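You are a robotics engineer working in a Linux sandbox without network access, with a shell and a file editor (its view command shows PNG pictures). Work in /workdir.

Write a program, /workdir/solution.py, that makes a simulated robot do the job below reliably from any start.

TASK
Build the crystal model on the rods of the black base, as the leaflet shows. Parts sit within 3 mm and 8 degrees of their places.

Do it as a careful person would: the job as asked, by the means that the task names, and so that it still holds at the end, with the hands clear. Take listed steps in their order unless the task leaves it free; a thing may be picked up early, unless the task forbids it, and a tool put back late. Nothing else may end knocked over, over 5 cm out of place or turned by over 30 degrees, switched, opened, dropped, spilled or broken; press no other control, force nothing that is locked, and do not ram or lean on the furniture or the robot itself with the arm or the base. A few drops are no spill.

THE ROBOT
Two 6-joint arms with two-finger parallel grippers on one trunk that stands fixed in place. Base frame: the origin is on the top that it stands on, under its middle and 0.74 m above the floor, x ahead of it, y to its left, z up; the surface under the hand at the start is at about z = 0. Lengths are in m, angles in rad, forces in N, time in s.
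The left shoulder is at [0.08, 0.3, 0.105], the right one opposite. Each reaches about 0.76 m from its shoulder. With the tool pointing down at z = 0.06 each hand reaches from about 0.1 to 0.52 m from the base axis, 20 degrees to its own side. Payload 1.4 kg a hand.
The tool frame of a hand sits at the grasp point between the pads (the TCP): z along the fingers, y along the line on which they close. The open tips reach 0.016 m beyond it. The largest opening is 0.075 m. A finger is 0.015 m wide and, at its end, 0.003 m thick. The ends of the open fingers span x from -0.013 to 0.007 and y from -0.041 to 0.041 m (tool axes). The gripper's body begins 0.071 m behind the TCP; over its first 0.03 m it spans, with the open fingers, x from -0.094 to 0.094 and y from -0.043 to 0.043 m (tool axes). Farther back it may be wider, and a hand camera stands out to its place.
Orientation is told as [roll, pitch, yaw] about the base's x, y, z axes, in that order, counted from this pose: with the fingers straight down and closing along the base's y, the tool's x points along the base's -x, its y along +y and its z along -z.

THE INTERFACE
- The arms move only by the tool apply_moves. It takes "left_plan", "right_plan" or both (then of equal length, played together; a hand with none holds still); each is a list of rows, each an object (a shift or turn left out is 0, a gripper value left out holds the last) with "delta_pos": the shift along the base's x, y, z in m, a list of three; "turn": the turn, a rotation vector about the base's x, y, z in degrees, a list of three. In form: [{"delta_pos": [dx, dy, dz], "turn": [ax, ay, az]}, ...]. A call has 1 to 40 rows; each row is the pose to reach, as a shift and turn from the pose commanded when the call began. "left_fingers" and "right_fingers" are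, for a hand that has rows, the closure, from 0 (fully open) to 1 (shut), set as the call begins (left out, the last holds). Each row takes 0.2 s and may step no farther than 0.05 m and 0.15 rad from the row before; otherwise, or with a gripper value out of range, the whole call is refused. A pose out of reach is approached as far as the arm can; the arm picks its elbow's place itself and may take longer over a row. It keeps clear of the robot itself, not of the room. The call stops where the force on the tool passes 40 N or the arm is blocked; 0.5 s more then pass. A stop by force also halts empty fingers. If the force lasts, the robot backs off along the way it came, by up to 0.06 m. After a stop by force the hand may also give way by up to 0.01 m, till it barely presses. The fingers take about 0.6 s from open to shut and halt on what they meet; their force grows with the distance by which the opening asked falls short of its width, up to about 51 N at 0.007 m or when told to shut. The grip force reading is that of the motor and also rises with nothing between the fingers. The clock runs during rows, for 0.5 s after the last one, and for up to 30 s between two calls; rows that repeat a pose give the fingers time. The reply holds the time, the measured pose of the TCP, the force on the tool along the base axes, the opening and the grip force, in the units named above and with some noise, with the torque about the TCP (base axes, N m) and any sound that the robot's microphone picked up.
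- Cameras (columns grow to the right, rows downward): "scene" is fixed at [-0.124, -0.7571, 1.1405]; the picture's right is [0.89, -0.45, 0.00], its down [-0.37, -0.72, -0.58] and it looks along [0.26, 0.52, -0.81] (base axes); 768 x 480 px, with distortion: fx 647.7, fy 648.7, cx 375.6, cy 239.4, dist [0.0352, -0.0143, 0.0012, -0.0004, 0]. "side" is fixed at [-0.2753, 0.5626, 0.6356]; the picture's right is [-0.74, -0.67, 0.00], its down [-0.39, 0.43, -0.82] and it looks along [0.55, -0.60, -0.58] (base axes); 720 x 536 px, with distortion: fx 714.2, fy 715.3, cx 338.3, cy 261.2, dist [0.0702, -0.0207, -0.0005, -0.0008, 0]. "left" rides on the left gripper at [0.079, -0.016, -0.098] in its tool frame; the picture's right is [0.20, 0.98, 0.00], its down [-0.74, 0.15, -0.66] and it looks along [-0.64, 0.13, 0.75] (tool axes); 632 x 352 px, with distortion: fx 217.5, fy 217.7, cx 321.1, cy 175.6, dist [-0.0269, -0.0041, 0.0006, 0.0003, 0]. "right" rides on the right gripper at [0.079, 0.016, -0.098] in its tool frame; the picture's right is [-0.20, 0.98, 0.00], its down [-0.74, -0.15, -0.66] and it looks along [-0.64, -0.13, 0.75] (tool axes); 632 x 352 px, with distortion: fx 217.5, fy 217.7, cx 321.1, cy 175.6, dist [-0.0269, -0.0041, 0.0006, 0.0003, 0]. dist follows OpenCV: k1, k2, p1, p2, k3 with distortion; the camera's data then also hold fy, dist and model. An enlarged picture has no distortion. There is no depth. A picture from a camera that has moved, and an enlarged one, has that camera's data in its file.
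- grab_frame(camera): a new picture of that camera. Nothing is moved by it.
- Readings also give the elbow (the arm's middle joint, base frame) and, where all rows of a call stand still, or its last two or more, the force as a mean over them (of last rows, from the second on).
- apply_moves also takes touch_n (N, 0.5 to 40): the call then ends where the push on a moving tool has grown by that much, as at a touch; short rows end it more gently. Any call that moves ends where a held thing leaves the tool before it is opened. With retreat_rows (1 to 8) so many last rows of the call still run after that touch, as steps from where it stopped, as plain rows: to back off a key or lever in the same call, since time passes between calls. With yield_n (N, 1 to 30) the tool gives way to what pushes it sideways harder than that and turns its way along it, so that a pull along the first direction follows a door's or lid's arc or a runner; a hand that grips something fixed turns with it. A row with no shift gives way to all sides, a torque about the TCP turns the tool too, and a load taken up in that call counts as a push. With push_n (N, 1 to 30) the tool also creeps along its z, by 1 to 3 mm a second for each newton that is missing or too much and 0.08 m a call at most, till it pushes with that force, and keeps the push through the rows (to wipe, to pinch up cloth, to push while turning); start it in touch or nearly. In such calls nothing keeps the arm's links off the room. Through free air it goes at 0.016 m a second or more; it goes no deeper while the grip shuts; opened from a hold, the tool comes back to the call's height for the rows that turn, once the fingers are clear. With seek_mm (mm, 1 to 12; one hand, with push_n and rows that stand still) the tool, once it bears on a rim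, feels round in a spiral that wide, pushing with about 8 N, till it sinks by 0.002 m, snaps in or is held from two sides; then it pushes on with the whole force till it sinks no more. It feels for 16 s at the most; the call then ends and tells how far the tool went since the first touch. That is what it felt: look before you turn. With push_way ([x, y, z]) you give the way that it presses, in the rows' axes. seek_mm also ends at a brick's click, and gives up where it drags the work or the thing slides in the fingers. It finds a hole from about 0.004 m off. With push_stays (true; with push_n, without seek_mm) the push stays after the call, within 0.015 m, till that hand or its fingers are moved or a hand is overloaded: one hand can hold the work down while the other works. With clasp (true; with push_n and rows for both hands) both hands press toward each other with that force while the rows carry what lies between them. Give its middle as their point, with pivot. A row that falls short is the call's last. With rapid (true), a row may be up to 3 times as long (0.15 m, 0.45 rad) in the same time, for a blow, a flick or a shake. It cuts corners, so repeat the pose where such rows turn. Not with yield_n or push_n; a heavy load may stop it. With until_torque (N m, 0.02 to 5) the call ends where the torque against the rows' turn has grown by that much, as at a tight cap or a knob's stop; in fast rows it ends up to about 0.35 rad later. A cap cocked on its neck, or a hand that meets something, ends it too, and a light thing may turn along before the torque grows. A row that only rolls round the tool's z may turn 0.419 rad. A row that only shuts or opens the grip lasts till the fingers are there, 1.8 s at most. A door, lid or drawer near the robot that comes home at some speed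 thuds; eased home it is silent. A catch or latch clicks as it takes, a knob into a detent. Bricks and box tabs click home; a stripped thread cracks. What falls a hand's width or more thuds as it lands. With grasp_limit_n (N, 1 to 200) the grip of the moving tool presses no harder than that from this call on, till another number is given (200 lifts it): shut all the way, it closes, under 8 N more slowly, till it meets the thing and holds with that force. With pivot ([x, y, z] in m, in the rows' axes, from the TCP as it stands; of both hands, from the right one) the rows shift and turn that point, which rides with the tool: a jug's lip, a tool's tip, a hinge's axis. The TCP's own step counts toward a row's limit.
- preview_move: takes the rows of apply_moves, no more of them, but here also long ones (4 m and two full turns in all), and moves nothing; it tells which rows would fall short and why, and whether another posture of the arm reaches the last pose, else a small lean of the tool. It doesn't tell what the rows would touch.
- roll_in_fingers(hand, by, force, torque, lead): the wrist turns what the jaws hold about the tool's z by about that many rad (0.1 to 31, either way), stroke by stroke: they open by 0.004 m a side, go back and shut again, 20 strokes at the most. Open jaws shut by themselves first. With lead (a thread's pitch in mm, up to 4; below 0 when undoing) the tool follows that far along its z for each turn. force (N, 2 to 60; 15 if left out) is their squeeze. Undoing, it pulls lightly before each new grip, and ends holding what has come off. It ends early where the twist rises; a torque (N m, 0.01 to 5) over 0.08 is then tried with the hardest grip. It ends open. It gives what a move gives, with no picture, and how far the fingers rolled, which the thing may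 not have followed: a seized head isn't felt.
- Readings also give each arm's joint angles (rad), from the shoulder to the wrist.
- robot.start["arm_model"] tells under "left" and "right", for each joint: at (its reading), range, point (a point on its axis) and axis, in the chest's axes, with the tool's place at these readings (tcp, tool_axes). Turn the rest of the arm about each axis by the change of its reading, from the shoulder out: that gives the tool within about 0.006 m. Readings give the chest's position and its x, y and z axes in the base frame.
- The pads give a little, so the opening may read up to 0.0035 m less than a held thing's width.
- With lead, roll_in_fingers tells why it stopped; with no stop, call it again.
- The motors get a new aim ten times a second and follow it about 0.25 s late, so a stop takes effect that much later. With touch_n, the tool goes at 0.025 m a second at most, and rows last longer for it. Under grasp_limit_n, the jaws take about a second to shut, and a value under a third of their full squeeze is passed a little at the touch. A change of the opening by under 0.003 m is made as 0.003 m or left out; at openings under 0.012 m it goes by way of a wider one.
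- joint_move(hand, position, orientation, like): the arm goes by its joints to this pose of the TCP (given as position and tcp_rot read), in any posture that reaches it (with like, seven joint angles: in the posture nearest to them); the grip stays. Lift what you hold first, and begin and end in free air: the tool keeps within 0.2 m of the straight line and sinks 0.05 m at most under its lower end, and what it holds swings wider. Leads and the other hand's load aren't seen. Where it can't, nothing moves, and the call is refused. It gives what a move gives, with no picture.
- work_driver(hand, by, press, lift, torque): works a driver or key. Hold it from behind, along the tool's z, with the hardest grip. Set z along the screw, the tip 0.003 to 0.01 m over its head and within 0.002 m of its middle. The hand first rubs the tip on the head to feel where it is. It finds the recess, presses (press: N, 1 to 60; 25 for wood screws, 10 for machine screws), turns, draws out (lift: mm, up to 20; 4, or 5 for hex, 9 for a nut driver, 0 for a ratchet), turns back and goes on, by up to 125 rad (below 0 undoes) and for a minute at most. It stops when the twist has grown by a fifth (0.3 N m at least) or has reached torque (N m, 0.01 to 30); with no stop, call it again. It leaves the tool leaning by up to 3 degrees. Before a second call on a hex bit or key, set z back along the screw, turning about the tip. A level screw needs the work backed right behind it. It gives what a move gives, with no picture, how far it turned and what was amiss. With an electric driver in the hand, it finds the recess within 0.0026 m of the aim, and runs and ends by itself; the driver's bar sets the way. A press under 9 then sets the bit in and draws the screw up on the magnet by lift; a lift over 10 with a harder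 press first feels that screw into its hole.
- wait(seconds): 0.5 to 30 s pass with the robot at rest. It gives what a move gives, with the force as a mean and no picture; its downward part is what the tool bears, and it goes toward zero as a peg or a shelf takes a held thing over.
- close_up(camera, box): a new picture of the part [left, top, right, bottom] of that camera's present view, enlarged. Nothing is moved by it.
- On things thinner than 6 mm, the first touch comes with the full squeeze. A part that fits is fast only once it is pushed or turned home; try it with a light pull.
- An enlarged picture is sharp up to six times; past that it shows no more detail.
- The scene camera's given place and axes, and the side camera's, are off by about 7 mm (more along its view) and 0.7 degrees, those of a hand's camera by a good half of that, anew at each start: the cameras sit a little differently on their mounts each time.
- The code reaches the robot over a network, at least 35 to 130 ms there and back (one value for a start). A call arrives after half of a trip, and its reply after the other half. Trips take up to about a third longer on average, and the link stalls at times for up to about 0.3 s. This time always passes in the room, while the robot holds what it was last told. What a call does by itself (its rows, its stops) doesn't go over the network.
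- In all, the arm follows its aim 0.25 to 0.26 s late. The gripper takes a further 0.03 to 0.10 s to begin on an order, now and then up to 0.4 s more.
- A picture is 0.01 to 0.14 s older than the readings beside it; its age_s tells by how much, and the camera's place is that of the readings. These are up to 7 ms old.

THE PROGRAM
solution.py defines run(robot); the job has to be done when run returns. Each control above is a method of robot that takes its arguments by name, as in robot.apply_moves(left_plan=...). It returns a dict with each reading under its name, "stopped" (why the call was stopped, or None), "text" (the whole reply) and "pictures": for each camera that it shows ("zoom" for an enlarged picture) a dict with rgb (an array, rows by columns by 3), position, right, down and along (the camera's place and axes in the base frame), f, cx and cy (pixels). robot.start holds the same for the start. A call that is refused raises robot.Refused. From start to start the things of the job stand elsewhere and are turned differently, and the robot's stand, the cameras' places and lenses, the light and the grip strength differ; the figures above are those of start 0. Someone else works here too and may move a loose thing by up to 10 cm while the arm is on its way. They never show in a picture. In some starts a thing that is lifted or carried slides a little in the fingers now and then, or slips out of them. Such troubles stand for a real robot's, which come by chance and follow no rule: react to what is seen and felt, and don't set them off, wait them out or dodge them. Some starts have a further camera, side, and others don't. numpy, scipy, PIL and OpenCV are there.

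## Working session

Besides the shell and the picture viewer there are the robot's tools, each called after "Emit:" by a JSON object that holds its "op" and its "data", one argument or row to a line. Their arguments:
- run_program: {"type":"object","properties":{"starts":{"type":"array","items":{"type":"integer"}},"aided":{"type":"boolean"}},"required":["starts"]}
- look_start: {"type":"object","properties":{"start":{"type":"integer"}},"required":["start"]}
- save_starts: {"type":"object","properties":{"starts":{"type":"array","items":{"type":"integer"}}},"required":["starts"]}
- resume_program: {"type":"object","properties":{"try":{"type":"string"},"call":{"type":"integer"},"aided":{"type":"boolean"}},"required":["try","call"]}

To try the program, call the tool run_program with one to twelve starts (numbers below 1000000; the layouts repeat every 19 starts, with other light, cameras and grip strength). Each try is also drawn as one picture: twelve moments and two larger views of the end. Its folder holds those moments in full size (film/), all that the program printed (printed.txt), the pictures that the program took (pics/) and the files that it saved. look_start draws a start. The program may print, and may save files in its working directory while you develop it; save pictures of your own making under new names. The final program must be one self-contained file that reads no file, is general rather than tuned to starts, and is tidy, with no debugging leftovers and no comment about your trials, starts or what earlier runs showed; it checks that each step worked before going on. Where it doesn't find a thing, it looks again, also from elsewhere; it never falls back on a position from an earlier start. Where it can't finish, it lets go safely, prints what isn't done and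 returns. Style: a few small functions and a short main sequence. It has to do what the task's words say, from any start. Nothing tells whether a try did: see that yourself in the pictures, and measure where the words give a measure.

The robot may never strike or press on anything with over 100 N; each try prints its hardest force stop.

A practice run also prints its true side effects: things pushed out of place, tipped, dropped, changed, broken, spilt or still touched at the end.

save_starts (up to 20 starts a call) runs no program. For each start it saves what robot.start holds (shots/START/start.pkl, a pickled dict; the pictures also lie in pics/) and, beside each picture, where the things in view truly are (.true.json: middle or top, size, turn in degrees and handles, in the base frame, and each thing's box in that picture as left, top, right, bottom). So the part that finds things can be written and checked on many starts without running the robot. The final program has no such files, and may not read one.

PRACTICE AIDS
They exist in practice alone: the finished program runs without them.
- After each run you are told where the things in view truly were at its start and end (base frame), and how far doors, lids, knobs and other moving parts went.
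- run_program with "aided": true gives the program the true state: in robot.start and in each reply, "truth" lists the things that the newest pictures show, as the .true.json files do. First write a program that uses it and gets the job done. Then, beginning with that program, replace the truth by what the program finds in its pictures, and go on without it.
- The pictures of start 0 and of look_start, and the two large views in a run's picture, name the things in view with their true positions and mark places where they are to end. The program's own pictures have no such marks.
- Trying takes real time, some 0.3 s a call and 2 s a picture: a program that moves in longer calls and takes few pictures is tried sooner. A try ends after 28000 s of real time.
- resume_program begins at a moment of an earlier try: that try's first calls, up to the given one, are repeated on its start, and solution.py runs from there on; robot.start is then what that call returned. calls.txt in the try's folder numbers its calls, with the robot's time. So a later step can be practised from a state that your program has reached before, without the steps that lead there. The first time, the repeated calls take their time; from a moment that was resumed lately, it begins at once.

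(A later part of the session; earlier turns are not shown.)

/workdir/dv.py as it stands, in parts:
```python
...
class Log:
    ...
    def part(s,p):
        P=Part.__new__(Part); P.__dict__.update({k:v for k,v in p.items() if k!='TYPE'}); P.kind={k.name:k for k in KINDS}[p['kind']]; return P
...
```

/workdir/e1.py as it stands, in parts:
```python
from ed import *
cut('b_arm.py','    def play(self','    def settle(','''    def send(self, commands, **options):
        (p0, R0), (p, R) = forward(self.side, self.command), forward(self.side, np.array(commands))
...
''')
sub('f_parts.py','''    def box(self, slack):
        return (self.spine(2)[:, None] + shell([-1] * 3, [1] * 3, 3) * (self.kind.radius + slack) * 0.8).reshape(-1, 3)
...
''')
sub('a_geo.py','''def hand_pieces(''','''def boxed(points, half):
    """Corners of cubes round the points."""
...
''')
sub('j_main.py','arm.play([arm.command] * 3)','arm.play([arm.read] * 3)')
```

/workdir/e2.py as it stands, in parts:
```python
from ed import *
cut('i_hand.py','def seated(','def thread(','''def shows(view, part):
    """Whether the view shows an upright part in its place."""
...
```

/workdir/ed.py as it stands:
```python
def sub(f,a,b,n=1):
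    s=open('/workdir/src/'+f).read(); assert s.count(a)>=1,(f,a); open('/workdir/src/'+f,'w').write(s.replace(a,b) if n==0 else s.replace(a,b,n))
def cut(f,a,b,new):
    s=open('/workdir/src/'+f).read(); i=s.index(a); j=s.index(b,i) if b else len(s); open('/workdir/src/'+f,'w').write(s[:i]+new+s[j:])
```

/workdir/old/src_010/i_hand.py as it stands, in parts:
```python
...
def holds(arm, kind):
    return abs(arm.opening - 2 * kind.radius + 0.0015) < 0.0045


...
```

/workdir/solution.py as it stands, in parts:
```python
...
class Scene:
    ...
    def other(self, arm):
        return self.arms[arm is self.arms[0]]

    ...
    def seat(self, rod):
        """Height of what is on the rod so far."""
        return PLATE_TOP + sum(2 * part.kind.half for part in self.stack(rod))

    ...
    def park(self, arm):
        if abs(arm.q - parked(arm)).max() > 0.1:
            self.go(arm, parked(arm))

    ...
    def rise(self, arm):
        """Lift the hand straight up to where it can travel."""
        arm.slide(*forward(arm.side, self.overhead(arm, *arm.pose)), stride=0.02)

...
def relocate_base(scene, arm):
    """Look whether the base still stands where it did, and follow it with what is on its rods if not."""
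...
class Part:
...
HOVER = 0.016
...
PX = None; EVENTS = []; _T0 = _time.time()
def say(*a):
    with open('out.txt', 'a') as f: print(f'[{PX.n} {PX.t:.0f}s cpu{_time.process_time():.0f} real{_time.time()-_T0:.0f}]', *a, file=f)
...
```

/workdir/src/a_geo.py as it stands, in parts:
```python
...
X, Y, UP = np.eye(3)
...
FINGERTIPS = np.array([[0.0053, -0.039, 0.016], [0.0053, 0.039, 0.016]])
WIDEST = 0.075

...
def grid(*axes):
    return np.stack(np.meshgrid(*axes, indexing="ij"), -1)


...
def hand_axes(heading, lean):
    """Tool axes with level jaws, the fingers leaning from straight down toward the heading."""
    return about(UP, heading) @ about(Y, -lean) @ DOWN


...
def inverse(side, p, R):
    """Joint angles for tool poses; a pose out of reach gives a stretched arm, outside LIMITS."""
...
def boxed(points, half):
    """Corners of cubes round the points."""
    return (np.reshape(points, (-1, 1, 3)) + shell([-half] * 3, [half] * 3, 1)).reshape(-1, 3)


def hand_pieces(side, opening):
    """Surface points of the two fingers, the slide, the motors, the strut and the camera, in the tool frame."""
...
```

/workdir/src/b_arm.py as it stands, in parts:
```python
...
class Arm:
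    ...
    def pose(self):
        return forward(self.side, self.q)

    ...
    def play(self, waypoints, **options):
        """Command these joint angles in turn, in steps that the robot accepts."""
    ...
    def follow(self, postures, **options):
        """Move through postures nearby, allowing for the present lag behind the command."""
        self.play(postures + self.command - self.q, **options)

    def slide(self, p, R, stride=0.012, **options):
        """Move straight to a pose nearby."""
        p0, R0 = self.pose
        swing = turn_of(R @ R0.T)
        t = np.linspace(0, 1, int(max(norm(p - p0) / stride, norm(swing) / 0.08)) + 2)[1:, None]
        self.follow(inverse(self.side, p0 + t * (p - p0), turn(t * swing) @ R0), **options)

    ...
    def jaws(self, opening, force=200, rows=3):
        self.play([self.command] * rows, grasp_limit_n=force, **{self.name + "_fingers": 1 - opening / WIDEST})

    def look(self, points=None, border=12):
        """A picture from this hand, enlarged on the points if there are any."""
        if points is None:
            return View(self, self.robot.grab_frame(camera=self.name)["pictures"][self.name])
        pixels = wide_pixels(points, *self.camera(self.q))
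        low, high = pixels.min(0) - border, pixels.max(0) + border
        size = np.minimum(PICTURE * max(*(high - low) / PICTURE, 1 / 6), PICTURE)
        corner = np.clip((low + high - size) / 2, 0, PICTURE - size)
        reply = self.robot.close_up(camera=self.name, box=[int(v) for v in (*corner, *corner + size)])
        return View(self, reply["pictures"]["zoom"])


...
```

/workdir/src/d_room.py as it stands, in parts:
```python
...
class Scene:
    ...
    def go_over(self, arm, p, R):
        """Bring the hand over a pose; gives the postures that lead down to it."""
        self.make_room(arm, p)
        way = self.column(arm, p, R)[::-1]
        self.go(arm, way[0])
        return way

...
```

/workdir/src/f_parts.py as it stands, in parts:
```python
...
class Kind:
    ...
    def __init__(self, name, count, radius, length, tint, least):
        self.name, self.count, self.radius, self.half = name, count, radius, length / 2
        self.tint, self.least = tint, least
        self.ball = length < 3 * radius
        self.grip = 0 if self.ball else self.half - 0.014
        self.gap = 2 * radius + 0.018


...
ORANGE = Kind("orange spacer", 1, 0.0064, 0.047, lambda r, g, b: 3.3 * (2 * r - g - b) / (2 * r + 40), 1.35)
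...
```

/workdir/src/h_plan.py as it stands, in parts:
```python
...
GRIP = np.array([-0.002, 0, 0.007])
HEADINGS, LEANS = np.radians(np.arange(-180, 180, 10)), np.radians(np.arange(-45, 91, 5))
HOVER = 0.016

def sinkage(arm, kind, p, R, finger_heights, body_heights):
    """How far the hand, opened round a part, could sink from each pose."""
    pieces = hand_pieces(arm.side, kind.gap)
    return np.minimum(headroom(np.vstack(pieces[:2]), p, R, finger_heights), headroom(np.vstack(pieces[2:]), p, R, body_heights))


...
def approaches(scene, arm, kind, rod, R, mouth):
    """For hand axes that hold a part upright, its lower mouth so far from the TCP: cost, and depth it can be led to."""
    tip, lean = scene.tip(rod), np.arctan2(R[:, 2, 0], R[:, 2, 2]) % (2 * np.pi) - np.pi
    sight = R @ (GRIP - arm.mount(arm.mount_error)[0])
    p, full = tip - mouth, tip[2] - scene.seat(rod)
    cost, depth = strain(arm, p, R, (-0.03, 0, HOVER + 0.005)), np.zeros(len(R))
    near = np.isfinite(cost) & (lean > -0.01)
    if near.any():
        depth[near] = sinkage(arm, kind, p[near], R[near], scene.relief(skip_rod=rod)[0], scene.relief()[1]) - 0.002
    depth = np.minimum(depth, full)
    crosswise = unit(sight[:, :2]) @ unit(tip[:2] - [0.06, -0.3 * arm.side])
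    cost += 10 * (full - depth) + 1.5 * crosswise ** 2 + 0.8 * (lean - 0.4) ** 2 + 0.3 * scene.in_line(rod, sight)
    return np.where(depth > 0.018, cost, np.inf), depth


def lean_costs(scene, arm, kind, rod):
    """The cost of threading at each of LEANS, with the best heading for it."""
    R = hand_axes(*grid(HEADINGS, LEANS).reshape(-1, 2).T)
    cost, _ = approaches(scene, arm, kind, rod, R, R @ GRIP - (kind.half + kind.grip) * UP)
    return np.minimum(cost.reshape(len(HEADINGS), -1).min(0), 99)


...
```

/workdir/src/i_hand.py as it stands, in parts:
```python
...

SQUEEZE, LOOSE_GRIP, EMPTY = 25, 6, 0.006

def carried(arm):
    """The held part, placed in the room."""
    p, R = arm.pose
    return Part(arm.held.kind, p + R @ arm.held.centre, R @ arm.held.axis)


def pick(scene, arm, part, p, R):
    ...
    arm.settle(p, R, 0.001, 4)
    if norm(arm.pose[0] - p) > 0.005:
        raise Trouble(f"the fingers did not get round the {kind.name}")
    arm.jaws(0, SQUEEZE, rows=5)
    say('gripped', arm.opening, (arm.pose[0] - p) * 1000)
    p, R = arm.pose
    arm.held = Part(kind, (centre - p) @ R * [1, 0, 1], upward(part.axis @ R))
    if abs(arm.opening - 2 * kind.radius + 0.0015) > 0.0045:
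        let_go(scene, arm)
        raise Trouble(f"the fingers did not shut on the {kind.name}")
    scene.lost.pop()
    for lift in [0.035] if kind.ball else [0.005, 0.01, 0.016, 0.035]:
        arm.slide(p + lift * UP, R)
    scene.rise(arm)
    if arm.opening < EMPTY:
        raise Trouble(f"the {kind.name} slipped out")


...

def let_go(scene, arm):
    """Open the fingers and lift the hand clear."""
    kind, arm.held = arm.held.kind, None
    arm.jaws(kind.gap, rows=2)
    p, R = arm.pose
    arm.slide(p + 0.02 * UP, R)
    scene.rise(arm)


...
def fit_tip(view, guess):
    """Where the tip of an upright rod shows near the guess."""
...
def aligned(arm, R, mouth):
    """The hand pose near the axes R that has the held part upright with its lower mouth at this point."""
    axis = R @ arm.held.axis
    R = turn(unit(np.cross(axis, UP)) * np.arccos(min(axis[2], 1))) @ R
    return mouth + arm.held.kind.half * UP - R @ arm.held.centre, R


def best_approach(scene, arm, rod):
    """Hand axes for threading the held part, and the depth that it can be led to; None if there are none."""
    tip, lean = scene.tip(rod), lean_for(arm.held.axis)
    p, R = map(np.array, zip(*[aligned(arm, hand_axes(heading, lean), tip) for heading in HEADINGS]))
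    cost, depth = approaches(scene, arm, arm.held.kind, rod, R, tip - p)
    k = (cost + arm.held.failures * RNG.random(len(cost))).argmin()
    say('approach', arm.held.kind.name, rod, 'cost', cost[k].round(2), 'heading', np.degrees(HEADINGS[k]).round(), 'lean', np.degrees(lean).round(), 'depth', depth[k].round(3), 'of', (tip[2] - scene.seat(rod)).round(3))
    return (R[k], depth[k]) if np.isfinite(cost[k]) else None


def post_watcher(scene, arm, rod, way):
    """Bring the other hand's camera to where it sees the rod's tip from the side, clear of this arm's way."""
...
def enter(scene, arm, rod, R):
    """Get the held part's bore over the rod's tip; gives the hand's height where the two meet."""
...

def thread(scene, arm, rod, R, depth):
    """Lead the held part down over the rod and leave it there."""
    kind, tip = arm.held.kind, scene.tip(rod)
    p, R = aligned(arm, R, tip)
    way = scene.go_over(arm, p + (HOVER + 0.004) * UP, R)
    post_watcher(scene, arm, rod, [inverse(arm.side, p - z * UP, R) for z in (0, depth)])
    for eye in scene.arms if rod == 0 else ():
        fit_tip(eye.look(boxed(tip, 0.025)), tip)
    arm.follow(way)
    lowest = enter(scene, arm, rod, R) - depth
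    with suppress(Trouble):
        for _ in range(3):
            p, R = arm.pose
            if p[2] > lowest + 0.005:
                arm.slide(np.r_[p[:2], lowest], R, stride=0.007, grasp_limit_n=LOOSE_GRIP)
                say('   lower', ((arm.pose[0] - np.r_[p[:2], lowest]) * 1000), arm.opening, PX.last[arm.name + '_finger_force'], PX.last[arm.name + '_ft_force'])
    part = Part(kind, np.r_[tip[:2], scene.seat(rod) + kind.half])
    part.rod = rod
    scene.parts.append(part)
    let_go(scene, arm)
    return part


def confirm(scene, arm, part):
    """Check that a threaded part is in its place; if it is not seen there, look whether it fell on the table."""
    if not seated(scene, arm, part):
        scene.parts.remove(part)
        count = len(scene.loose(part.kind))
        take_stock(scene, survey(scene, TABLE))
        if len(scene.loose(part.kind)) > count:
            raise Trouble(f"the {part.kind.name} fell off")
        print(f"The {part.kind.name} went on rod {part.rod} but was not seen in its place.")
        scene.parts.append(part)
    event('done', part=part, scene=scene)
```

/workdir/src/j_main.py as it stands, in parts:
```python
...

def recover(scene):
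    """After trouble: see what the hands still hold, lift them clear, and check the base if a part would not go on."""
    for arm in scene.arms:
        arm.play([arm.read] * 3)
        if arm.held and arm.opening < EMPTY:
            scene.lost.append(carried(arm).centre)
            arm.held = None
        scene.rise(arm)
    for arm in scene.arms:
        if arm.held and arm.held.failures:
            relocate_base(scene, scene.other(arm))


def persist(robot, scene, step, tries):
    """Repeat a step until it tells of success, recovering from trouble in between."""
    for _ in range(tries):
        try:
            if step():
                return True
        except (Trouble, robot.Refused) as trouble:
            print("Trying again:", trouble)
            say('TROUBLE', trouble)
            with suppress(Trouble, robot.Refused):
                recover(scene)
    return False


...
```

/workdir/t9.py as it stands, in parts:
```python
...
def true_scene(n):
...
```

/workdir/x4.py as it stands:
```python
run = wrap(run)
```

```bash
cd /workdir && cat > e3.py <<'EOF'
from ed import *
sub('f_parts.py','self.gap = 2 * radius + 0.018','self.gap, self.narrow_gap = 2 * radius + 0.018, 2 * radius + 0.008')
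sub('h_plan.py','''def sinkage(arm, kind, p, R, finger_heights, body_heights):
    """How far the hand, opened round a part, could sink from each pose."""
    pieces = hand_pieces(arm.side, kind.gap)''','''def sinkage(arm, opening, p, R, finger_heights, body_heights):
    """How far the open hand could sink from each pose."""
    pieces = hand_pieces(arm.side, opening)''')
sub('h_plan.py','sinkage(arm, kind, p[near]','sinkage(arm, kind.narrow_gap, p[near]')
sub('h_plan.py','sinkage(arm, kind, ','sinkage(arm, kind.gap, ',0)
sub('h_plan.py','hand_axes(*grid(HEADINGS, LEANS)','hand_axes(*grid(HEADINGS + scene.base[5], LEANS)')
sub('i_hand.py','for heading in HEADINGS]','for heading in HEADINGS + scene.base[5]]')
sub('i_hand.py','''def let_go(scene, arm):
    """Open the fingers and lift the hand clear."""
    kind, arm.held = arm.held.kind, None
    arm.jaws(kind.gap, rows=2)''','''def let_go(scene, arm, opening):
    """Open the fingers and lift the hand clear."""
    arm.held = None
    arm.jaws(opening, rows=3)''')
sub('i_hand.py','''        let_go(scene, arm)
        raise''','''        let_go(scene, arm, kind.gap)
        raise''')
sub('i_hand.py','''    let_go(scene, arm)
    seen''','''    let_go(scene, arm, part.kind.gap)
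    seen''')
sub('i_hand.py','''    let_go(scene, arm)
    return part''','''    let_go(scene, arm, kind.narrow_gap)
    return part''')
EOF
python3 e3.py; cat > t17.py <<'EOF'
from t16 import *
print(np.degrees(LEANS).round()[9:])
for n in 1,0,2,3,4,5,6,7:
    S=true_scene(n); print(n,S.base[[0,1,5]])
    for a in S.arms: print(lean_costs(S,a,ORANGE,0).round(1)[9:])
EOF
python3 t17.py
```

```text
[ 0.  5. 10. 15. 20. 25. 30. 35. 40. 45. 50. 55. 60. 65. 70. 75. 80. 85. 90.]
1 [ 0.441   0.005  -0.1745]
[99.  99.  99.  99.   0.3  0.2  0.2  0.5  0.6  0.8  1.3  1.4  1.5  1.5  1.6  1.7  2.  99.  99. ]
[99.  99.  99.  99.   0.6  0.   0.3  0.4  0.6  0.7  0.9  0.9  1.   1.   1.2  2.4  2.7 99.  99. ]
0 [ 0.305  -0.042   0.0698]
[99.  99.   1.   0.4  0.2  0.1  0.2  0.5  0.7  0.8  1.2  1.7  1.8  2.  99.  99.  99.  99.  99. ]
[ 2.3  0.8  0.4  0.2  0.1  0.1  0.1  0.4  0.6  0.7  1.3  1.3  1.5  1.6  1.8  2.  99.  99.  99. ]
2 [ 0.324   0.048  -0.0349]
[ 2.3  0.9  0.4  0.2  0.1  0.1  0.1  0.5  0.6  0.7  1.4  1.4  1.5  1.6  1.6  1.8  2.  99.  99. ]
[99.  99.  99.   0.5  0.2  0.1  0.2  0.6  0.7  0.8  1.1  1.2  1.3  1.3  1.4  1.5  1.7 99.  99. ]
3 [0.414  0.116  0.0349]
[99.  99.   0.6  0.3  0.2  0.2  0.2  0.5  0.6  0.8  1.3  1.3  1.5  1.6  1.6  1.7  2.1 99.  99. ]
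[99.  99.  99.  99.  99.  99.  99.   0.5  0.6  0.7  0.9  0.9  1.   1.1  1.3 99.  99.  99.  99. ]
4 [0.353 0.126 0.   ]
[ 2.   0.7  0.4  0.2  0.1  0.1  0.1  0.5  0.6  0.7  1.3  1.4  1.5  1.5  1.6  1.7  2.  99.  99. ]
[99.  99.  99.  99.  99.  99.   0.4  0.5  0.6  0.8  0.9  0.9  1.1  1.1  1.2  1.4  2.6 99.  99. ]
5 [ 0.4     0.022  -0.0698]
[99.  99.  99.   0.4  0.2  0.2  0.2  0.5  0.6  0.8  1.3  1.4  1.7  1.7  1.8  1.9  2.2 99.  99. ]
[99.  99.  99.  99.   0.2  0.1  0.2  0.5  0.6  0.7  1.   1.   1.1  1.2  1.3  1.5  2.5 99.  99. ]
6 [0.375  0.151  0.0524]
[ 1.4  0.8  0.4  0.2  0.1  0.1  0.1  0.5  0.6  0.8  1.4  1.5  1.6  1.6  1.7  1.8  2.1 99.  99. ]
[99.  99.  99.  99.  99.  99.  99.   0.5  0.6  0.7  0.9  0.9  1.   1.2  2.3  2.4  2.6 99.  99. ]
7 [ 0.256  -0.033   0.0698]
[99.  99.   0.6  0.2  0.1  0.1  0.2  0.5  0.6  0.8  1.4  1.5  1.5  1.6  1.6  1.8  2.  99.  99. ]
[ 2.   0.7  0.3  0.2  0.   0.   0.1  0.4  0.6  0.7  1.7  1.8  1.3  1.4  2.   2.2 99.  99.  99. ]
```

```bash
cd /workdir && python3 - <<'EOF'
from ed import *
sub('h_plan.py','np.arange(-45, 91, 5)','np.arange(-45, 76, 5)')
EOF
python3 t16.py drop 0 1 2 3 4 5 6 7 8 9 > /tmp/a.txt 2>&1 & python3 t16.py drop 10 11 12 13 14 15 16 17 18 > /tmp/b.txt 2>&1; wait; cat /tmp/a.txt /tmp/b.txt | sed 's/ [a-z][LR][0-9.]*\/[0-4][0-9]\b//g'; python3 t16.py plain 1
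```

```text
0 * [relay 1.0 t84>25] * * wL1.3/70 * 8s
1 * oR1.3/65 * gL0.3/50 gL1.7/63 * wL0.6/60 * wR1.0/70 * wL0.9/70 * gR0.6/69 7s
2 * oL2.2/55 [relay 0.6 t69>6] * gL1.8/71 * * gR0.4/51 * wL0.9/70 9s
3 * oL1.8/55 * [relay 0.5 t66>11] * * wL0.5/55 * wR0.5/55 * 9s
4 * [relay 0.1 t34>1] * * wR1.5/75 * wR2.2/75 * wR1.4/75 * 10s
5 * * wR0.7/55 * wR0.8/90! * 7s
6 * [o STUCK [0.19 0.32]] * * * wR0.7/90! * wR1.1/90! * wR0.8/90! * 8s
7 [relay 0.2 t83>5] * [relay 1.4 t89>31] gL0.4/51 * * wL1.0/55 * wL1.3/55 * wL1.3/75 * * 9s
8 * oR1.8/70 * [relay 0.5 t73>13] * wR0.9/70 [relay 1.7 t69>47] * [relay 0.6 t83>15] 10s
9 * * * wL0.5/55 * wR0.9/95! * [relay 0.1 t12>1] 11s
10 * [relay 0.4 t12>10] [relay 2.3 t83>57] * wL0.8/55 * [w STUCK [0.47 0.02]] 9s
11 * [relay 2.2 t90>90] oL2.2/55 * [relay 0.2 t46>5] * * wL0.6/55 * wL0.7/55 * * [relay 0.3 t28>9] 13s
12 * oR1.9/70 * * gL1.2/67 * wL0.8/55 * wL0.7/65 * gR0.4/60 7s
13 gL0.7/50 * * [w STUCK [ 0.47 -0.34]] * wL0.8/55 * wL1.3/70 6s
14 * * * * wR0.6/55 7s
15 * gL1.2/51 * wL0.6/60 * wR0.5/55 * wR0.5/55 * wR0.7/55 * 7s
16 * oR1.7/70 * * [relay 0.4 t61>1] * wL0.8/55 * [relay 0.5 t90>90] wL0.5/55 * wL0.5/55 * [relay 0.7 t69>17] 11s
17 * [relay 0.8 t55>20] * [relay 0.8 t51>13] [relay 0.4 t68>1] * wR1.0/60 * wR0.8/90! * wR0.7/60 * wR0.7/60 12s
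18 * oL1.8/75 * * * wL0.5/55 * wR2.0/75 * wR0.6/55 * gL0.3/56 [relay 1.9 t69>54] 8s
1 [relay 1.2 t90>90] oR1.2/55 pR0.0/28 gL0.3/50 gR0.3/49 gL0.4/45 gL0.3/35 wL0.1/40 wR0.0/35 wR0.0/35 wL0.0/30 gL0.0/35 gR0.0/30 gL0.1/25 gL0.5/28 12s
```

```bash
cd /workdir && python3 - <<'EOF'
from ed import *
cut('i_hand.py','def thread(','def confirm(','''def lower(arm, height):
    """Lead a part down its rod with a light grip, so that it can line up by itself."""
    with suppress(Trouble):
        for _ in range(3):
            p, R = arm.pose
            if p[2] > height + 0.005:
                arm.slide(np.r_[p[:2], height], R, stride=0.007, grasp_limit_n=LOOSE_GRIP)
                say('   lower', ((arm.pose[0] - np.r_[p[:2], height]) * 1000), arm.opening, PX.last[arm.name + '_finger_force'], PX.last[arm.name + '_ft_force'])


def thread(scene, arm, rod, R, depth):
    """Lead the held part down over the rod and leave it there."""
    kind, tip = arm.held.kind, scene.tip(rod)
    p, R = aligned(arm, R, tip)
    way = scene.go_over(arm, p + (HOVER + 0.004) * UP, R)
    post_watcher(scene, arm, rod, [inverse(arm.side, p - z * UP, R) for z in (0, depth)])
    for eye in scene.arms if rod == 0 else ():
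        fit_tip(eye.look(boxed(tip, 0.025)), tip)
    arm.follow(way)
    try:
        lower(arm, enter(scene, arm, rod, R) - depth)
    except Trouble:
        if arm.holds():
            raise
    part = Part(kind, np.r_[tip[:2], scene.seat(rod) + kind.half])
    part.rod = rod
    scene.parts.append(part)
    let_go(scene, arm, kind.narrow_gap)
    return part


''')
sub('b_arm.py','''    def look(self''','''    def holds(self):
        """Ease off, and tell whether there is still something between the fingers."""
        self.play([self.read] * 3)
        return self.opening > EMPTY

    def look(self''')
sub('a_geo.py','WIDEST = 0.075','WIDEST, EMPTY = 0.075, 0.006')
sub('i_hand.py','SQUEEZE, LOOSE_GRIP, EMPTY = 25, 6, 0.006','SQUEEZE, LOOSE_GRIP = 25, 6')
cut('j_main.py','def recover(','def persist(','''def recover(scene):
    """After trouble: see what the hands still hold, lift them clear, and check the base if a part would not go on."""
    for arm in scene.arms:
        if not arm.holds() and arm.held:
            scene.lost.append(carried(arm).centre)
            arm.held = None
        scene.rise(arm)
    for arm in scene.arms:
        if arm.held and arm.held.failures:
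            relocate_base(scene, scene.other(arm))
        elif arm.held:
            scene.park(scene.other(arm))


''')
EOF
./build.sh x4.py && python3 -m pyflakes solution.py 2>&1 | head; python3 -c "import ast;ast.parse(open('/workdir/solution.py').read())"; sed -n '/^def pick/,/^def sink/p' solution.py
```

```text
python3.13: No module named pyflakes
def pick(scene, arm, part, p, R):
    """Take a part with the hand in this pose, corrected by a last look from just above it."""
    kind = part.kind
    part.failures += 1
    arm.jaws(kind.gap, rows=1)
    arm.follow(scene.go_over(arm, p + 0.036 * UP, R))
    seen, sure = see_loose(arm.look(part.box(0.014)), kind, part.centre)
    say('pick', kind.name, arm.name, 'at', part.centre, part.axis, 'seen', seen and (seen.centre - part.centre) * 1000, sure, 'lean', np.degrees(np.arccos(-R[2, 2])).round())
    scene.parts.remove(part)
    scene.lost.append(part.centre)
    if not seen or norm(seen.centre - part.centre) > 0.012 or sure and abs(seen.axis @ part.axis) < 0.97:
        raise Trouble(f"the {kind.name} is no longer as it was")
    shift = (seen.centre - part.centre) * [1, 1, 0.6]
    p, centre = p + shift, part.centre + shift
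    arm.settle(p + 0.012 * UP, R, 0.002, 3)
    arm.settle(p, R, 0.001, 4)
    if norm(arm.pose[0] - p) > 0.005:
        raise Trouble(f"the fingers did not get round the {kind.name}")
    arm.jaws(0, SQUEEZE, rows=5)
    say('gripped', arm.opening, (arm.pose[0] - p) * 1000)
    p, R = arm.pose
    arm.held = Part(kind, (centre - p) @ R * [1, 0, 1], upward(part.axis @ R))
    if abs(arm.opening - 2 * kind.radius + 0.0015) > 0.0045:
        let_go(scene, arm, kind.gap)
        raise Trouble(f"the fingers did not shut on the {kind.name}")
    scene.lost.pop()
    for lift in [0.035] if kind.ball else [0.005, 0.01, 0.016, 0.035]:
        arm.slide(p + lift * UP, R)
    scene.rise(arm)
    if arm.opening < EMPTY:
        raise Trouble(f"the {kind.name} slipped out")


def sink(arm, p, R, step, give):
```

Emit:
{"op": "run_program", "data": {
  "starts": [57,58,59,60,61,62,63,64,65,66],
  "aided": true
}}

```text
start 57: the program ran to its end; ended at 1203 s after 867 calls; force stops 0; side effects: none; picture: runs/012_start57/film.png
truly, at the start (base frame, m): model base middle [0.305, -0.042, 0.067], turned -86.0 degrees; green ball middle [0.402, 0.246, 0.017], turned -105.0 degrees; green ball middle [0.2, 0.155, 0.029], turned -145.0 degrees; white spacer middle [0.297, 0.098, 0.04], turned -88.0 degrees; green ball middle [0.171, -0.004, 0.017], turned 170.0 degrees; green ball middle [0.261, 0.383, 0.017], turned -167.0 degrees; white spacer middle [0.295, 0.158, 0.04], turned -88.0 degrees; green ball middle [0.244, -0.237, 0.029], turned 56.0 degrees; green ball middle [0.175, -0.095, 0.017], turned 71.0 degrees; white spacer middle [0.298, -0.343, 0.04], turned -100.0 degrees; green ball middle [0.37, -0.247, 0.017], turned 132.0 degrees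; green ball middle [0.167, -0.31, 0.017], turned -74.0 degrees; white spacer middle [0.309, -0.284, 0.04], turned -100.0 degrees; orange spacer middle [0.403, 0.322, 0.023], turned -121.0 degrees; purple ball middle [0.206, -0.44, 0.015], turned 60.0 degrees; peg board middle [0.269, -0.307, 0.012], turned -100.0 degrees
truly, at the end (base frame, m): model base middle [0.341, -0.091, 0.067], turned -80.0 degrees; green ball middle [0.378, -0.039, 0.029], turned -129.0 degrees; green ball middle [0.29, -0.054, 0.029], turned -139.0 degrees; white spacer middle [0.393, -0.128, 0.074], turned -152.0 degrees; green ball middle [0.305, -0.143, 0.029], turned 86.0 degrees; green ball middle [0.379, -0.039, 0.119], turned 140.0 degrees; white spacer middle [0.378, -0.039, 0.074], turned -128.0 degrees; green ball middle [0.305, -0.143, 0.119], turned 144.0 degrees; green ball middle [0.394, -0.128, 0.029], turned 79.0 degrees; white spacer middle [0.305, -0.143, 0.074], turned -131.0 degrees; green ball middle [0.393, -0.129, 0.119], turned -170.0 degrees; green ball middle [0.29, -0.054, 0.119], turned 13.0 degrees; white spacer middle [0.29, -0.054, 0.074], turned 10.0 degrees; orange spacer middle [0.342, -0.091, 0.035], turned -165.0 degrees; purple ball middle [0.342, -0.091, 0.074], turned -161.0 degrees; peg board middle [0.268, -0.307, 0.012], turned -100.0 degrees
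Trying again: the views of the base do not agree
Trying again: the purple ball could not be lined up with the rod
Trying again: the fingers did not get round the green ball
Trying again: the right arm was held up
Trying again: the green ball could not be lined up with the rod
The model is built.

start 58: the program ran to its end; ended at 479 s after 293 calls; force stops 0; side effects: none; picture: runs/012_start58/film.png
truly, at the start (base frame, m): model base middle [0.441, 0.005, 0.067], turned -100.0 degrees; green ball middle [0.366, 0.382, 0.029], turned 8.0 degrees; green ball middle [0.455, 0.359, 0.017], turned 37.0 degrees; white spacer middle [0.363, 0.2, 0.04], turned -100.0 degrees; green ball middle [0.284, 0.091, 0.017], turned 104.0 degrees; green ball middle [0.505, 0.212, 0.017], turned 107.0 degrees; white spacer middle [0.373, 0.259, 0.04], turned -100.0 degrees; green ball middle [0.312, -0.088, 0.017], turned 28.0 degrees; green ball middle [0.279, -0.208, 0.017], turned 97.0 degrees; white spacer middle [0.48, -0.255, 0.04], turned -93.0 degrees; green ball middle [0.364, -0.363, 0.017], turned 43.0 degrees; green ball middle [0.449, -0.42, 0.017], turned -168.0 degrees; white spacer middle [0.483, -0.195, 0.04], turned -93.0 degrees; orange spacer middle [0.252, 0.286, 0.006], turned -88.0 degrees; purple ball middle [0.396, -0.199, 0.027], turned 18.0 degrees; peg board middle [0.344, 0.295, 0.012], turned -100.0 degrees
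truly, at the end (base frame, m): model base middle [0.441, 0.005, 0.067], turned -100.0 degrees; green ball middle [0.366, 0.382, 0.029], turned 8.0 degrees; green ball middle [0.455, 0.359, 0.017], turned 37.0 degrees; white spacer middle [0.363, 0.2, 0.04], turned -100.0 degrees; green ball middle [0.284, 0.091, 0.017], turned 104.0 degrees; green ball middle [0.505, 0.212, 0.017], turned 107.0 degrees; white spacer middle [0.373, 0.259, 0.04], turned -100.0 degrees; green ball middle [0.312, -0.088, 0.017], turned 28.0 degrees; green ball middle [0.279, -0.208, 0.017], turned 97.0 degrees; white spacer middle [0.48, -0.255, 0.04], turned -93.0 degrees; green ball middle [0.364, -0.363, 0.017], turned 43.0 degrees; green ball middle [0.449, -0.42, 0.017], turned -168.0 degrees; white spacer middle [0.483, -0.195, 0.04], turned -93.0 degrees; orange spacer middle [0.265, -0.404, 0.006], turned 120.0 degrees; purple ball middle [0.396, -0.199, 0.027], turned 18.0 degrees; peg board middle [0.344, 0.295, 0.012], turned -100.0 degrees
Trying again: the orange spacer is no longer as it was
Trying again: the rod is not where it was
Trying again: the rod is not where it was
Trying again: no orange spacer can be taken
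Trying again: no orange spacer can be taken
Trying again: no orange spacer can be taken
Trying again: no orange spacer can be taken
Trying again: no orange spacer can be taken
Not done: orange spacer on rod 0, purple ball on rod 0, green ball on rod 4, green ball on rod 3, green ball on rod 2, green ball on rod 1, white spacer on rod 4, white spacer on rod 3, white spacer on rod 2, white spacer on rod 1, green ball on rod 4, green ball on rod 3, green ball on rod 2, green ball on rod 1

start 59: the program ran to its end; ended at 1288 s after 935 calls; force stops 0; side effects: none; picture: runs/012_start59/film.png
truly, at the start (base frame, m): model base middle [0.324, 0.048, 0.067], turned 178.0 degrees; green ball middle [0.361, 0.167, 0.017], turned 110.0 degrees; green ball middle [0.293, 0.247, 0.017], turned -155.0 degrees; white spacer middle [0.479, 0.179, 0.04], turned -87.0 degrees; green ball middle [0.318, 0.328, 0.017], turned 93.0 degrees; green ball middle [0.275, 0.173, 0.017], turned 38.0 degrees; white spacer middle [0.475, 0.239, 0.04], turned -87.0 degrees; green ball middle [0.288, -0.191, 0.017], turned -141.0 degrees; green ball middle [0.483, -0.209, 0.017], turned 56.0 degrees; white spacer middle [0.436, -0.24, 0.04], turned -88.0 degrees; green ball middle [0.48, -0.05, 0.017], turned -11.0 degrees; green ball middle [0.501, -0.126, 0.017], turned 170.0 degrees; white spacer middle [0.434, -0.18, 0.04], turned -88.0 degrees; orange spacer middle [0.404, 0.423, 0.023], turned 158.0 degrees; purple ball middle [0.494, 0.031, 0.015], turned 138.0 degrees; peg board middle [0.439, 0.267, 0.012], turned -87.0 degrees
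truly, at the end (base frame, m): model base middle [0.324, 0.048, 0.067], turned 178.0 degrees; green ball middle [0.277, 0.005, 0.119], turned -24.0 degrees; green ball middle [0.281, 0.095, 0.029], turned 124.0 degrees; white spacer middle [0.371, 0.092, 0.074], turned -79.0 degrees; green ball middle [0.277, 0.005, 0.029], turned 93.0 degrees; green ball middle [0.281, 0.095, 0.119], turned 64.0 degrees; white spacer middle [0.277, 0.005, 0.074], turned -66.0 degrees; green ball middle [0.371, 0.091, 0.029], turned 179.0 degrees; green ball middle [0.367, 0.001, 0.119], turned 94.0 degrees; white spacer middle [0.28, 0.095, 0.074], turned -80.0 degrees; green ball middle [0.371, 0.092, 0.119], turned -61.0 degrees; green ball middle [0.367, 0.002, 0.029], turned -100.0 degrees; white spacer middle [0.368, 0.001, 0.074], turned -10.0 degrees; orange spacer middle [0.324, 0.048, 0.035], turned -172.0 degrees; purple ball middle [0.324, 0.048, 0.074], turned 175.0 degrees; peg board middle [0.438, 0.267, 0.012], turned -87.0 degrees
Trying again: the fingers did not get round the purple ball
Trying again: no free way for the right arm
Trying again: the green ball could not be lined up with the rod
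Trying again: the green ball could not be lined up with the rod
Trying again: the green ball could not be lined up with the rod
Trying again: the green ball could not be lined up with the rod
Trying again: the green ball could not be lined up with the rod
Trying again: the green ball could not be lined up with the rod
Trying again: the green ball could not be lined up with the rod
The model is built.

start 60: the program ran to its end; ended at 1227 s after 889 calls; force stops 0; side effects: none; picture: runs/012_start60/film.png
truly, at the start (base frame, m): model base middle [0.414, 0.116, 0.067], turned -88.0 degrees; green ball middle [0.414, 0.301, 0.029], turned -17.0 degrees; green ball middle [0.342, 0.549, 0.017], turned -64.0 degrees; white spacer middle [0.46, 0.327, 0.04], turned -89.0 degrees; green ball middle [0.317, 0.363, 0.017], turned -5.0 degrees; green ball middle [0.525, 0.418, 0.017], turned -95.0 degrees; white spacer middle [0.459, 0.387, 0.04], turned -89.0 degrees; green ball middle [0.285, -0.206, 0.017], turned -176.0 degrees; green ball middle [0.286, 0.125, 0.017], turned 73.0 degrees; white spacer middle [0.487, -0.135, 0.04], turned -85.0 degrees; green ball middle [0.345, -0.272, 0.017], turned 168.0 degrees; green ball middle [0.412, -0.103, 0.029], turned -138.0 degrees; white spacer middle [0.481, -0.075, 0.04], turned -85.0 degrees; orange spacer middle [0.284, 0.458, 0.023], turned 0.0 degrees; purple ball middle [0.575, -0.169, 0.015], turned 23.0 degrees; peg board middle [0.449, -0.109, 0.012], turned -85.0 degrees
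truly, at the end (base frame, m): model base middle [0.414, 0.116, 0.067], turned -88.0 degrees; green ball middle [0.367, 0.16, 0.029], turned -16.0 degrees; green ball middle [0.458, 0.162, 0.029], turned -72.0 degrees; white spacer middle [0.37, 0.069, 0.074], turned 162.0 degrees; green ball middle [0.368, 0.159, 0.119], turned 155.0 degrees; green ball middle [0.458, 0.162, 0.119], turned 172.0 degrees; white spacer middle [0.457, 0.162, 0.074], turned -82.0 degrees; green ball middle [0.46, 0.072, 0.029], turned -164.0 degrees; green ball middle [0.37, 0.069, 0.029], turned 75.0 degrees; white spacer middle [0.368, 0.159, 0.074], turned -91.0 degrees; green ball middle [0.37, 0.07, 0.119], turned -9.0 degrees; green ball middle [0.46, 0.072, 0.119], turned -137.0 degrees; white spacer middle [0.46, 0.072, 0.074], turned -99.0 degrees; orange spacer middle [0.414, 0.116, 0.035], turned -156.0 degrees; purple ball middle [0.414, 0.115, 0.074], turned 64.0 degrees; peg board middle [0.423, 0.416, 0.012], turned -89.0 degrees
Trying again: the left arm stopped: stopped in row 6 (left hand): the held thing left the tool; the commanded pose is now the measured one
The white spacer went on rod 4 but was not seen in its place.
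Trying again: the green ball could not be lined up with the rod
Trying again: the green ball could not be lined up with the rod
The model is built.

start 61: the program ran to its end; ended at 1121 s after 863 calls; force stops 1, the hardest at 40 N; side effects: none; picture: runs/012_start61/film.png
truly, at the start (base frame, m): model base middle [0.353, 0.126, 0.067], turned -90.0 degrees; green ball middle [0.324, 0.519, 0.017], turned -168.0 degrees; green ball middle [0.426, 0.447, 0.029], turned 91.0 degrees; white spacer middle [0.441, 0.272, 0.04], turned -82.0 degrees; green ball middle [0.443, 0.385, 0.029], turned 39.0 degrees; green ball middle [0.262, 0.24, 0.017], turned 65.0 degrees; white spacer middle [0.433, 0.331, 0.04], turned -82.0 degrees; green ball middle [0.313, -0.289, 0.017], turned -170.0 degrees; green ball middle [0.232, 0.031, 0.017], turned -170.0 degrees; white spacer middle [0.39, -0.15, 0.04], turned -90.0 degrees; green ball middle [0.251, -0.141, 0.017], turned -89.0 degrees; green ball middle [0.441, 0.014, 0.017], turned -91.0 degrees; white spacer middle [0.39, -0.09, 0.04], turned -90.0 degrees; orange spacer middle [0.228, 0.463, 0.023], turned 28.0 degrees; purple ball middle [0.394, -0.27, 0.016], turned 64.0 degrees; peg board middle [0.355, -0.12, 0.012], turned -90.0 degrees
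truly, at the end (base frame, m): model base middle [0.353, 0.127, 0.067], turned -90.0 degrees; green ball middle [0.398, 0.171, 0.029], turned 163.0 degrees; green ball middle [0.309, 0.082, 0.029], turned 102.0 degrees; white spacer middle [0.399, 0.171, 0.074], turned -60.0 degrees; green ball middle [0.399, 0.172, 0.119], turned -20.0 degrees; green ball middle [0.309, 0.172, 0.029], turned -15.0 degrees; white spacer middle [0.308, 0.082, 0.074], turned -149.0 degrees; green ball middle [0.398, 0.081, 0.119], turned -179.0 degrees; green ball middle [0.398, 0.081, 0.029], turned -159.0 degrees; white spacer middle [0.308, 0.172, 0.074], turned -52.0 degrees; green ball middle [0.308, 0.172, 0.119], turned -20.0 degrees; green ball middle [0.308, 0.082, 0.119], turned -160.0 degrees; white spacer middle [0.398, 0.082, 0.074], turned -129.0 degrees; orange spacer middle [0.354, 0.127, 0.035], turned -136.0 degrees; purple ball middle [0.354, 0.127, 0.074], turned -129.0 degrees; peg board middle [0.392, 0.355, 0.012], turned -82.0 degrees
Trying again: the green ball would not go on the rod
Trying again: the fingers did not get round the green ball
The model is built.

start 62: the program ran to its end; ended at 1008 s after 745 calls; force stops 0; side effects: none; picture: runs/012_start62/film.png
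truly, at the start (base frame, m): model base middle [0.4, 0.022, 0.067], turned -94.0 degrees; green ball middle [0.504, 0.231, 0.017], turned 107.0 degrees; green ball middle [0.396, 0.455, 0.017], turned 110.0 degrees; white spacer middle [0.417, 0.185, 0.04], turned -91.0 degrees; green ball middle [0.355, 0.127, 0.017], turned 4.0 degrees; green ball middle [0.272, 0.326, 0.017], turned -144.0 degrees; white spacer middle [0.419, 0.245, 0.04], turned -91.0 degrees; green ball middle [0.279, -0.277, 0.017], turned 23.0 degrees; green ball middle [0.507, -0.257, 0.017], turned 174.0 degrees; white spacer middle [0.401, -0.234, 0.04], turned -93.0 degrees; green ball middle [0.282, -0.032, 0.017], turned 100.0 degrees; green ball middle [0.276, -0.345, 0.017], turned -40.0 degrees; white spacer middle [0.404, -0.174, 0.04], turned -93.0 degrees; orange spacer middle [0.484, 0.131, 0.023], turned 38.0 degrees; purple ball middle [0.411, -0.368, 0.015], turned 56.0 degrees; peg board middle [0.384, 0.276, 0.012], turned -91.0 degrees
truly, at the end (base frame, m): model base middle [0.4, 0.022, 0.067], turned -94.0 degrees; green ball middle [0.352, -0.02, 0.029], turned 31.0 degrees; green ball middle [0.358, 0.07, 0.029], turned 124.0 degrees; white spacer middle [0.448, 0.063, 0.074], turned -124.0 degrees; green ball middle [0.355, 0.127, 0.017], turned 4.0 degrees; green ball middle [0.272, 0.326, 0.017], turned -144.0 degrees; white spacer middle [0.448, 0.063, 0.13], turned -113.0 degrees; green ball middle [0.279, -0.277, 0.017], turned 23.0 degrees; green ball middle [0.507, -0.257, 0.017], turned 174.0 degrees; white spacer middle [0.358, 0.07, 0.074], turned -89.0 degrees; green ball middle [0.449, 0.063, 0.029], turned 145.0 degrees; green ball middle [0.442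, -0.026, 0.029], turned -25.0 degrees; orange spacer middle [0.4, 0.022, 0.035], turned 65.0 degrees; purple ball middle [0.4, 0.022, 0.074], turned 110.0 degrees; peg board middle [0.383, 0.277, 0.012], turned -92.0 degrees; peg board middle [0.367, -0.203, 0.012], turned -93.0 degrees
Trying again: the purple ball could not be lined up with the rod
Trying again: the purple ball could not be lined up with the rod
Trying again: the rod is not where it was
Trying again: the white spacer fell off
Trying again: no white spacer can be taken
Trying again: no white spacer can be taken
Trying again: no white spacer can be taken
Trying again: no white spacer can be taken
Trying again: no white spacer can be taken
Trying again: no white spacer can be taken
Trying again: no white spacer can be taken
Trying again: no white spacer can be taken
Trying again: no white spacer can be taken
Trying again: no white spacer can be taken
Trying again: no white spacer can be taken
Trying again: no white spacer can be taken
Not done: white spacer on rod 1, green ball on rod 4, green ball on rod 3, green ball on rod 2, green ball on rod 1

start 63: the program ran to its end; ended at 1095 s after 788 calls; force stops 0; side effects: none; picture: runs/012_start63/film.png
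truly, at the start (base frame, m): model base middle [0.375, 0.151, 0.067], turned -87.0 degrees; green ball middle [0.254, 0.366, 0.017], turned 158.0 degrees; green ball middle [0.475, 0.419, 0.017], turned -19.0 degrees; white spacer middle [0.39, 0.28, 0.04], turned -90.0 degrees; green ball middle [0.374, 0.518, 0.017], turned -9.0 degrees; green ball middle [0.242, 0.225, 0.017], turned -144.0 degrees; white spacer middle [0.39, 0.34, 0.04], turned -90.0 degrees; green ball middle [0.386, -0.021, 0.029], turned 158.0 degrees; green ball middle [0.494, -0.158, 0.017], turned -179.0 degrees; white spacer middle [0.403, -0.143, 0.04], turned -93.0 degrees; green ball middle [0.231, 0.062, 0.017], turned 89.0 degrees; green ball middle [0.28, -0.173, 0.017], turned -16.0 degrees; white spacer middle [0.407, -0.084, 0.04], turned -93.0 degrees; orange spacer middle [0.438, 0.327, 0.023], turned 142.0 degrees; purple ball middle [0.319, -0.29, 0.015], turned -162.0 degrees; peg board middle [0.355, 0.37, 0.012], turned -90.0 degrees
truly, at the end (base frame, m): model base middle [0.375, 0.151, 0.067], turned -87.0 degrees; green ball middle [0.327, 0.194, 0.119], turned 170.0 degrees; green ball middle [0.332, 0.104, 0.029], turned -75.0 degrees; white spacer middle [0.332, 0.104, 0.074], turned -37.0 degrees; green ball middle [0.327, 0.194, 0.029], turned -147.0 degrees; green ball middle [0.417, 0.199, 0.119], turned 178.0 degrees; white spacer middle [0.328, 0.194, 0.074], turned -48.0 degrees; green ball middle [0.422, 0.108, 0.029], turned -130.0 degrees; green ball middle [0.332, 0.104, 0.119], turned 16.0 degrees; white spacer middle [0.422, 0.109, 0.074], turned 19.0 degrees; green ball middle [0.417, 0.199, 0.029], turned 54.0 degrees; green ball middle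 [0.422, 0.109, 0.119], turned 68.0 degrees; white spacer middle [0.417, 0.198, 0.074], turned -51.0 degrees; orange spacer middle [0.374, 0.151, 0.035], turned 95.0 degrees; purple ball middle [0.375, 0.151, 0.074], turned -141.0 degrees; peg board middle [0.355, 0.37, 0.012], turned -90.0 degrees
Trying again: the green ball is no longer as it was
Trying again: the fingers did not get round the green ball
Trying again: the left arm was held up
The model is built.

start 64: the program ran to its end; ended at 1115 s after 818 calls; force stops 0; side effects: none; picture: runs/012_start64/film.png
truly, at the start (base frame, m): model base middle [0.256, -0.033, 0.067], turned -86.0 degrees; green ball middle [0.19, 0.161, 0.017], turned -144.0 degrees; green ball middle [0.294, 0.325, 0.029], turned 65.0 degrees; white spacer middle [0.317, 0.157, 0.04], turned -84.0 degrees; green ball middle [0.158, 0.337, 0.017], turned 77.0 degrees; green ball middle [0.126, -0.04, 0.017], turned -61.0 degrees; white spacer middle [0.31, 0.217, 0.04], turned -84.0 degrees; green ball middle [0.164, -0.171, 0.017], turned 77.0 degrees; green ball middle [0.365, -0.278, 0.017], turned -102.0 degrees; white spacer middle [0.29, -0.3, 0.04], turned -90.0 degrees; green ball middle [0.34, -0.171, 0.017], turned 28.0 degrees; green ball middle [0.144, -0.402, 0.017], turned 13.0 degrees; white spacer middle [0.29, -0.24, 0.04], turned -90.0 degrees; orange spacer middle [0.367, -0.001, 0.023], turned -26.0 degrees; purple ball middle [0.321, -0.466, 0.016], turned -167.0 degrees; peg board middle [0.272, 0.242, 0.012], turned -84.0 degrees
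truly, at the end (base frame, m): model base middle [0.257, -0.031, 0.067], turned -85.0 degrees; green ball middle [0.299, 0.017, 0.119], turned 132.0 degrees; green ball middle [0.299, 0.017, 0.029], turned 61.0 degrees; white spacer middle [0.216, -0.08, 0.074], turned -61.0 degrees; green ball middle [0.209, 0.01, 0.119], turned 42.0 degrees; green ball middle [0.209, 0.01, 0.029], turned -137.0 degrees; white spacer middle [0.298, 0.017, 0.074], turned -112.0 degrees; green ball middle [0.306, -0.073, 0.029], turned 103.0 degrees; green ball middle [0.217, -0.08, 0.029], turned -156.0 degrees; white spacer middle [0.306, -0.072, 0.074], turned -122.0 degrees; green ball middle [0.216, -0.08, 0.119], turned 44.0 degrees; green ball middle [0.306, -0.073, 0.119], turned -171.0 degrees; white spacer middle [0.209, 0.01, 0.074], turned -143.0 degrees; orange spacer middle [0.258, -0.031, 0.035], turned -72.0 degrees; purple ball middle [0.258, -0.031, 0.074], turned -172.0 degrees; peg board middle [0.254, -0.27, 0.012], turned -90.0 degrees
Trying again: the rod is not where it was
Trying again: the rod is not where it was
Trying again: the left arm was held up
The model is built.

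start 65: the program ran to its end; ended at 1097 s after 784 calls; force stops 0; side effects: none; picture: runs/012_start65/film.png
truly, at the start (base frame, m): model base middle [0.44, -0.035, 0.067], turned -92.0 degrees; green ball middle [0.477, 0.232, 0.029], turned 90.0 degrees; green ball middle [0.296, 0.305, 0.017], turned 57.0 degrees; white spacer middle [0.447, 0.122, 0.04], turned -93.0 degrees; green ball middle [0.354, 0.099, 0.029], turned 60.0 degrees; green ball middle [0.282, 0.122, 0.017], turned 11.0 degrees; white spacer middle [0.45, 0.182, 0.04], turned -93.0 degrees; green ball middle [0.306, -0.195, 0.017], turned -40.0 degrees; green ball middle [0.272, -0.168, 0.017], turned -100.0 degrees; white spacer middle [0.44, -0.3, 0.04], turned -90.0 degrees; green ball middle [0.286, -0.022, 0.017], turned -175.0 degrees; green ball middle [0.523, -0.281, 0.017], turned 101.0 degrees; white spacer middle [0.44, -0.24, 0.04], turned -90.0 degrees; orange spacer middle [0.364, 0.351, 0.023], turned 10.0 degrees; purple ball middle [0.495, -0.384, 0.015], turned -5.0 degrees; peg board middle [0.405, -0.27, 0.012], turned -90.0 degrees
truly, at the end (base frame, m): model base middle [0.44, -0.035, 0.067], turned -92.0 degrees; green ball middle [0.484, -0.082, 0.119], turned 68.0 degrees; green ball middle [0.394, -0.079, 0.029], turned 45.0 degrees; white spacer middle [0.394, -0.079, 0.074], turned -55.0 degrees; green ball middle [0.397, 0.011, 0.029], turned 97.0 degrees; green ball middle [0.487, 0.008, 0.029], turned 19.0 degrees; white spacer middle [0.487, 0.008, 0.074], turned -67.0 degrees; green ball middle [0.397, 0.011, 0.119], turned 162.0 degrees; green ball middle [0.487, 0.008, 0.119], turned -141.0 degrees; white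 spacer middle [0.483, -0.082, 0.074], turned 18.0 degrees; green ball middle [0.484, -0.082, 0.029], turned -178.0 degrees; green ball middle [0.393, -0.079, 0.119], turned -34.0 degrees; white spacer middle [0.397, 0.011, 0.074], turned -62.0 degrees; orange spacer middle [0.44, -0.036, 0.035], turned -113.0 degrees; purple ball middle [0.44, -0.035, 0.074], turned 53.0 degrees; peg board middle [0.405, -0.27, 0.012], turned -90.0 degrees
Trying again: the green ball could not be lined up with the rod
Trying again: the green ball could not be lined up with the rod
The model is built.

start 66: the program ran to its end; ended at 1296 s after 906 calls; force stops 0; side effects: none; picture: runs/012_start66/film.png
truly, at the start (base frame, m): model base middle [0.378, -0.043, 0.067], turned -99.0 degrees; green ball middle [0.261, 0.133, 0.017], turned -83.0 degrees; green ball middle [0.185, 0.239, 0.017], turned 160.0 degrees; white spacer middle [0.39, 0.13, 0.04], turned -90.0 degrees; green ball middle [0.486, 0.27, 0.017], turned -8.0 degrees; green ball middle [0.455, 0.18, 0.017], turned 88.0 degrees; white spacer middle [0.39, 0.19, 0.04], turned -90.0 degrees; green ball middle [0.459, -0.3, 0.017], turned -19.0 degrees; green ball middle [0.448, -0.209, 0.017], turned -53.0 degrees; white spacer middle [0.383, -0.305, 0.04], turned -90.0 degrees; green ball middle [0.374, -0.435, 0.017], turned 55.0 degrees; green ball middle [0.333, -0.226, 0.029], turned -66.0 degrees; white spacer middle [0.383, -0.245, 0.04], turned -90.0 degrees; orange spacer middle [0.298, 0.252, 0.035], turned 116.0 degrees; purple ball middle [0.245, 0.049, 0.015], turned 98.0 degrees; peg board middle [0.348, -0.275, 0.012], turned -90.0 degrees
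truly, at the end (base frame, m): model base middle [0.378, -0.043, 0.067], turned -99.0 degrees; green ball middle [0.415, -0.095, 0.029], turned -62.0 degrees; green ball middle [0.429, -0.006, 0.119], turned -178.0 degrees; white spacer middle [0.326, -0.081, 0.074], turned -175.0 degrees; green ball middle [0.429, -0.006, 0.029], turned -59.0 degrees; green ball middle [0.326, -0.081, 0.029], turned 30.0 degrees; white spacer middle [0.429, -0.006, 0.074], turned -168.0 degrees; green ball middle [0.415, -0.095, 0.119], turned 38.0 degrees; green ball middle [0.326, -0.081, 0.119], turned -83.0 degrees; white spacer middle [0.34, 0.008, 0.074], turned -60.0 degrees; green ball middle [0.34, 0.008, 0.029], turned 107.0 degrees; green ball middle [0.34, 0.008, 0.119], turned -108.0 degrees; white spacer middle [0.415, -0.095, 0.074], turned -24.0 degrees; orange spacer middle [0.377, -0.044, 0.035], turned 107.0 degrees; purple ball middle [0.377, -0.043, 0.074], turned 64.0 degrees; peg board middle [0.348, -0.276, 0.012], turned -90.0 degrees
Trying again: the green ball could not be lined up with the rod
Trying again: the green ball could not be lined up with the rod
Trying again: the green ball could not be lined up with the rod
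Trying again: the green ball could not be lined up with the rod
Trying again: the rod is not where it was
Trying again: the green ball could not be lined up with the rod
Trying again: the rod is not where it was
The model is built.
```

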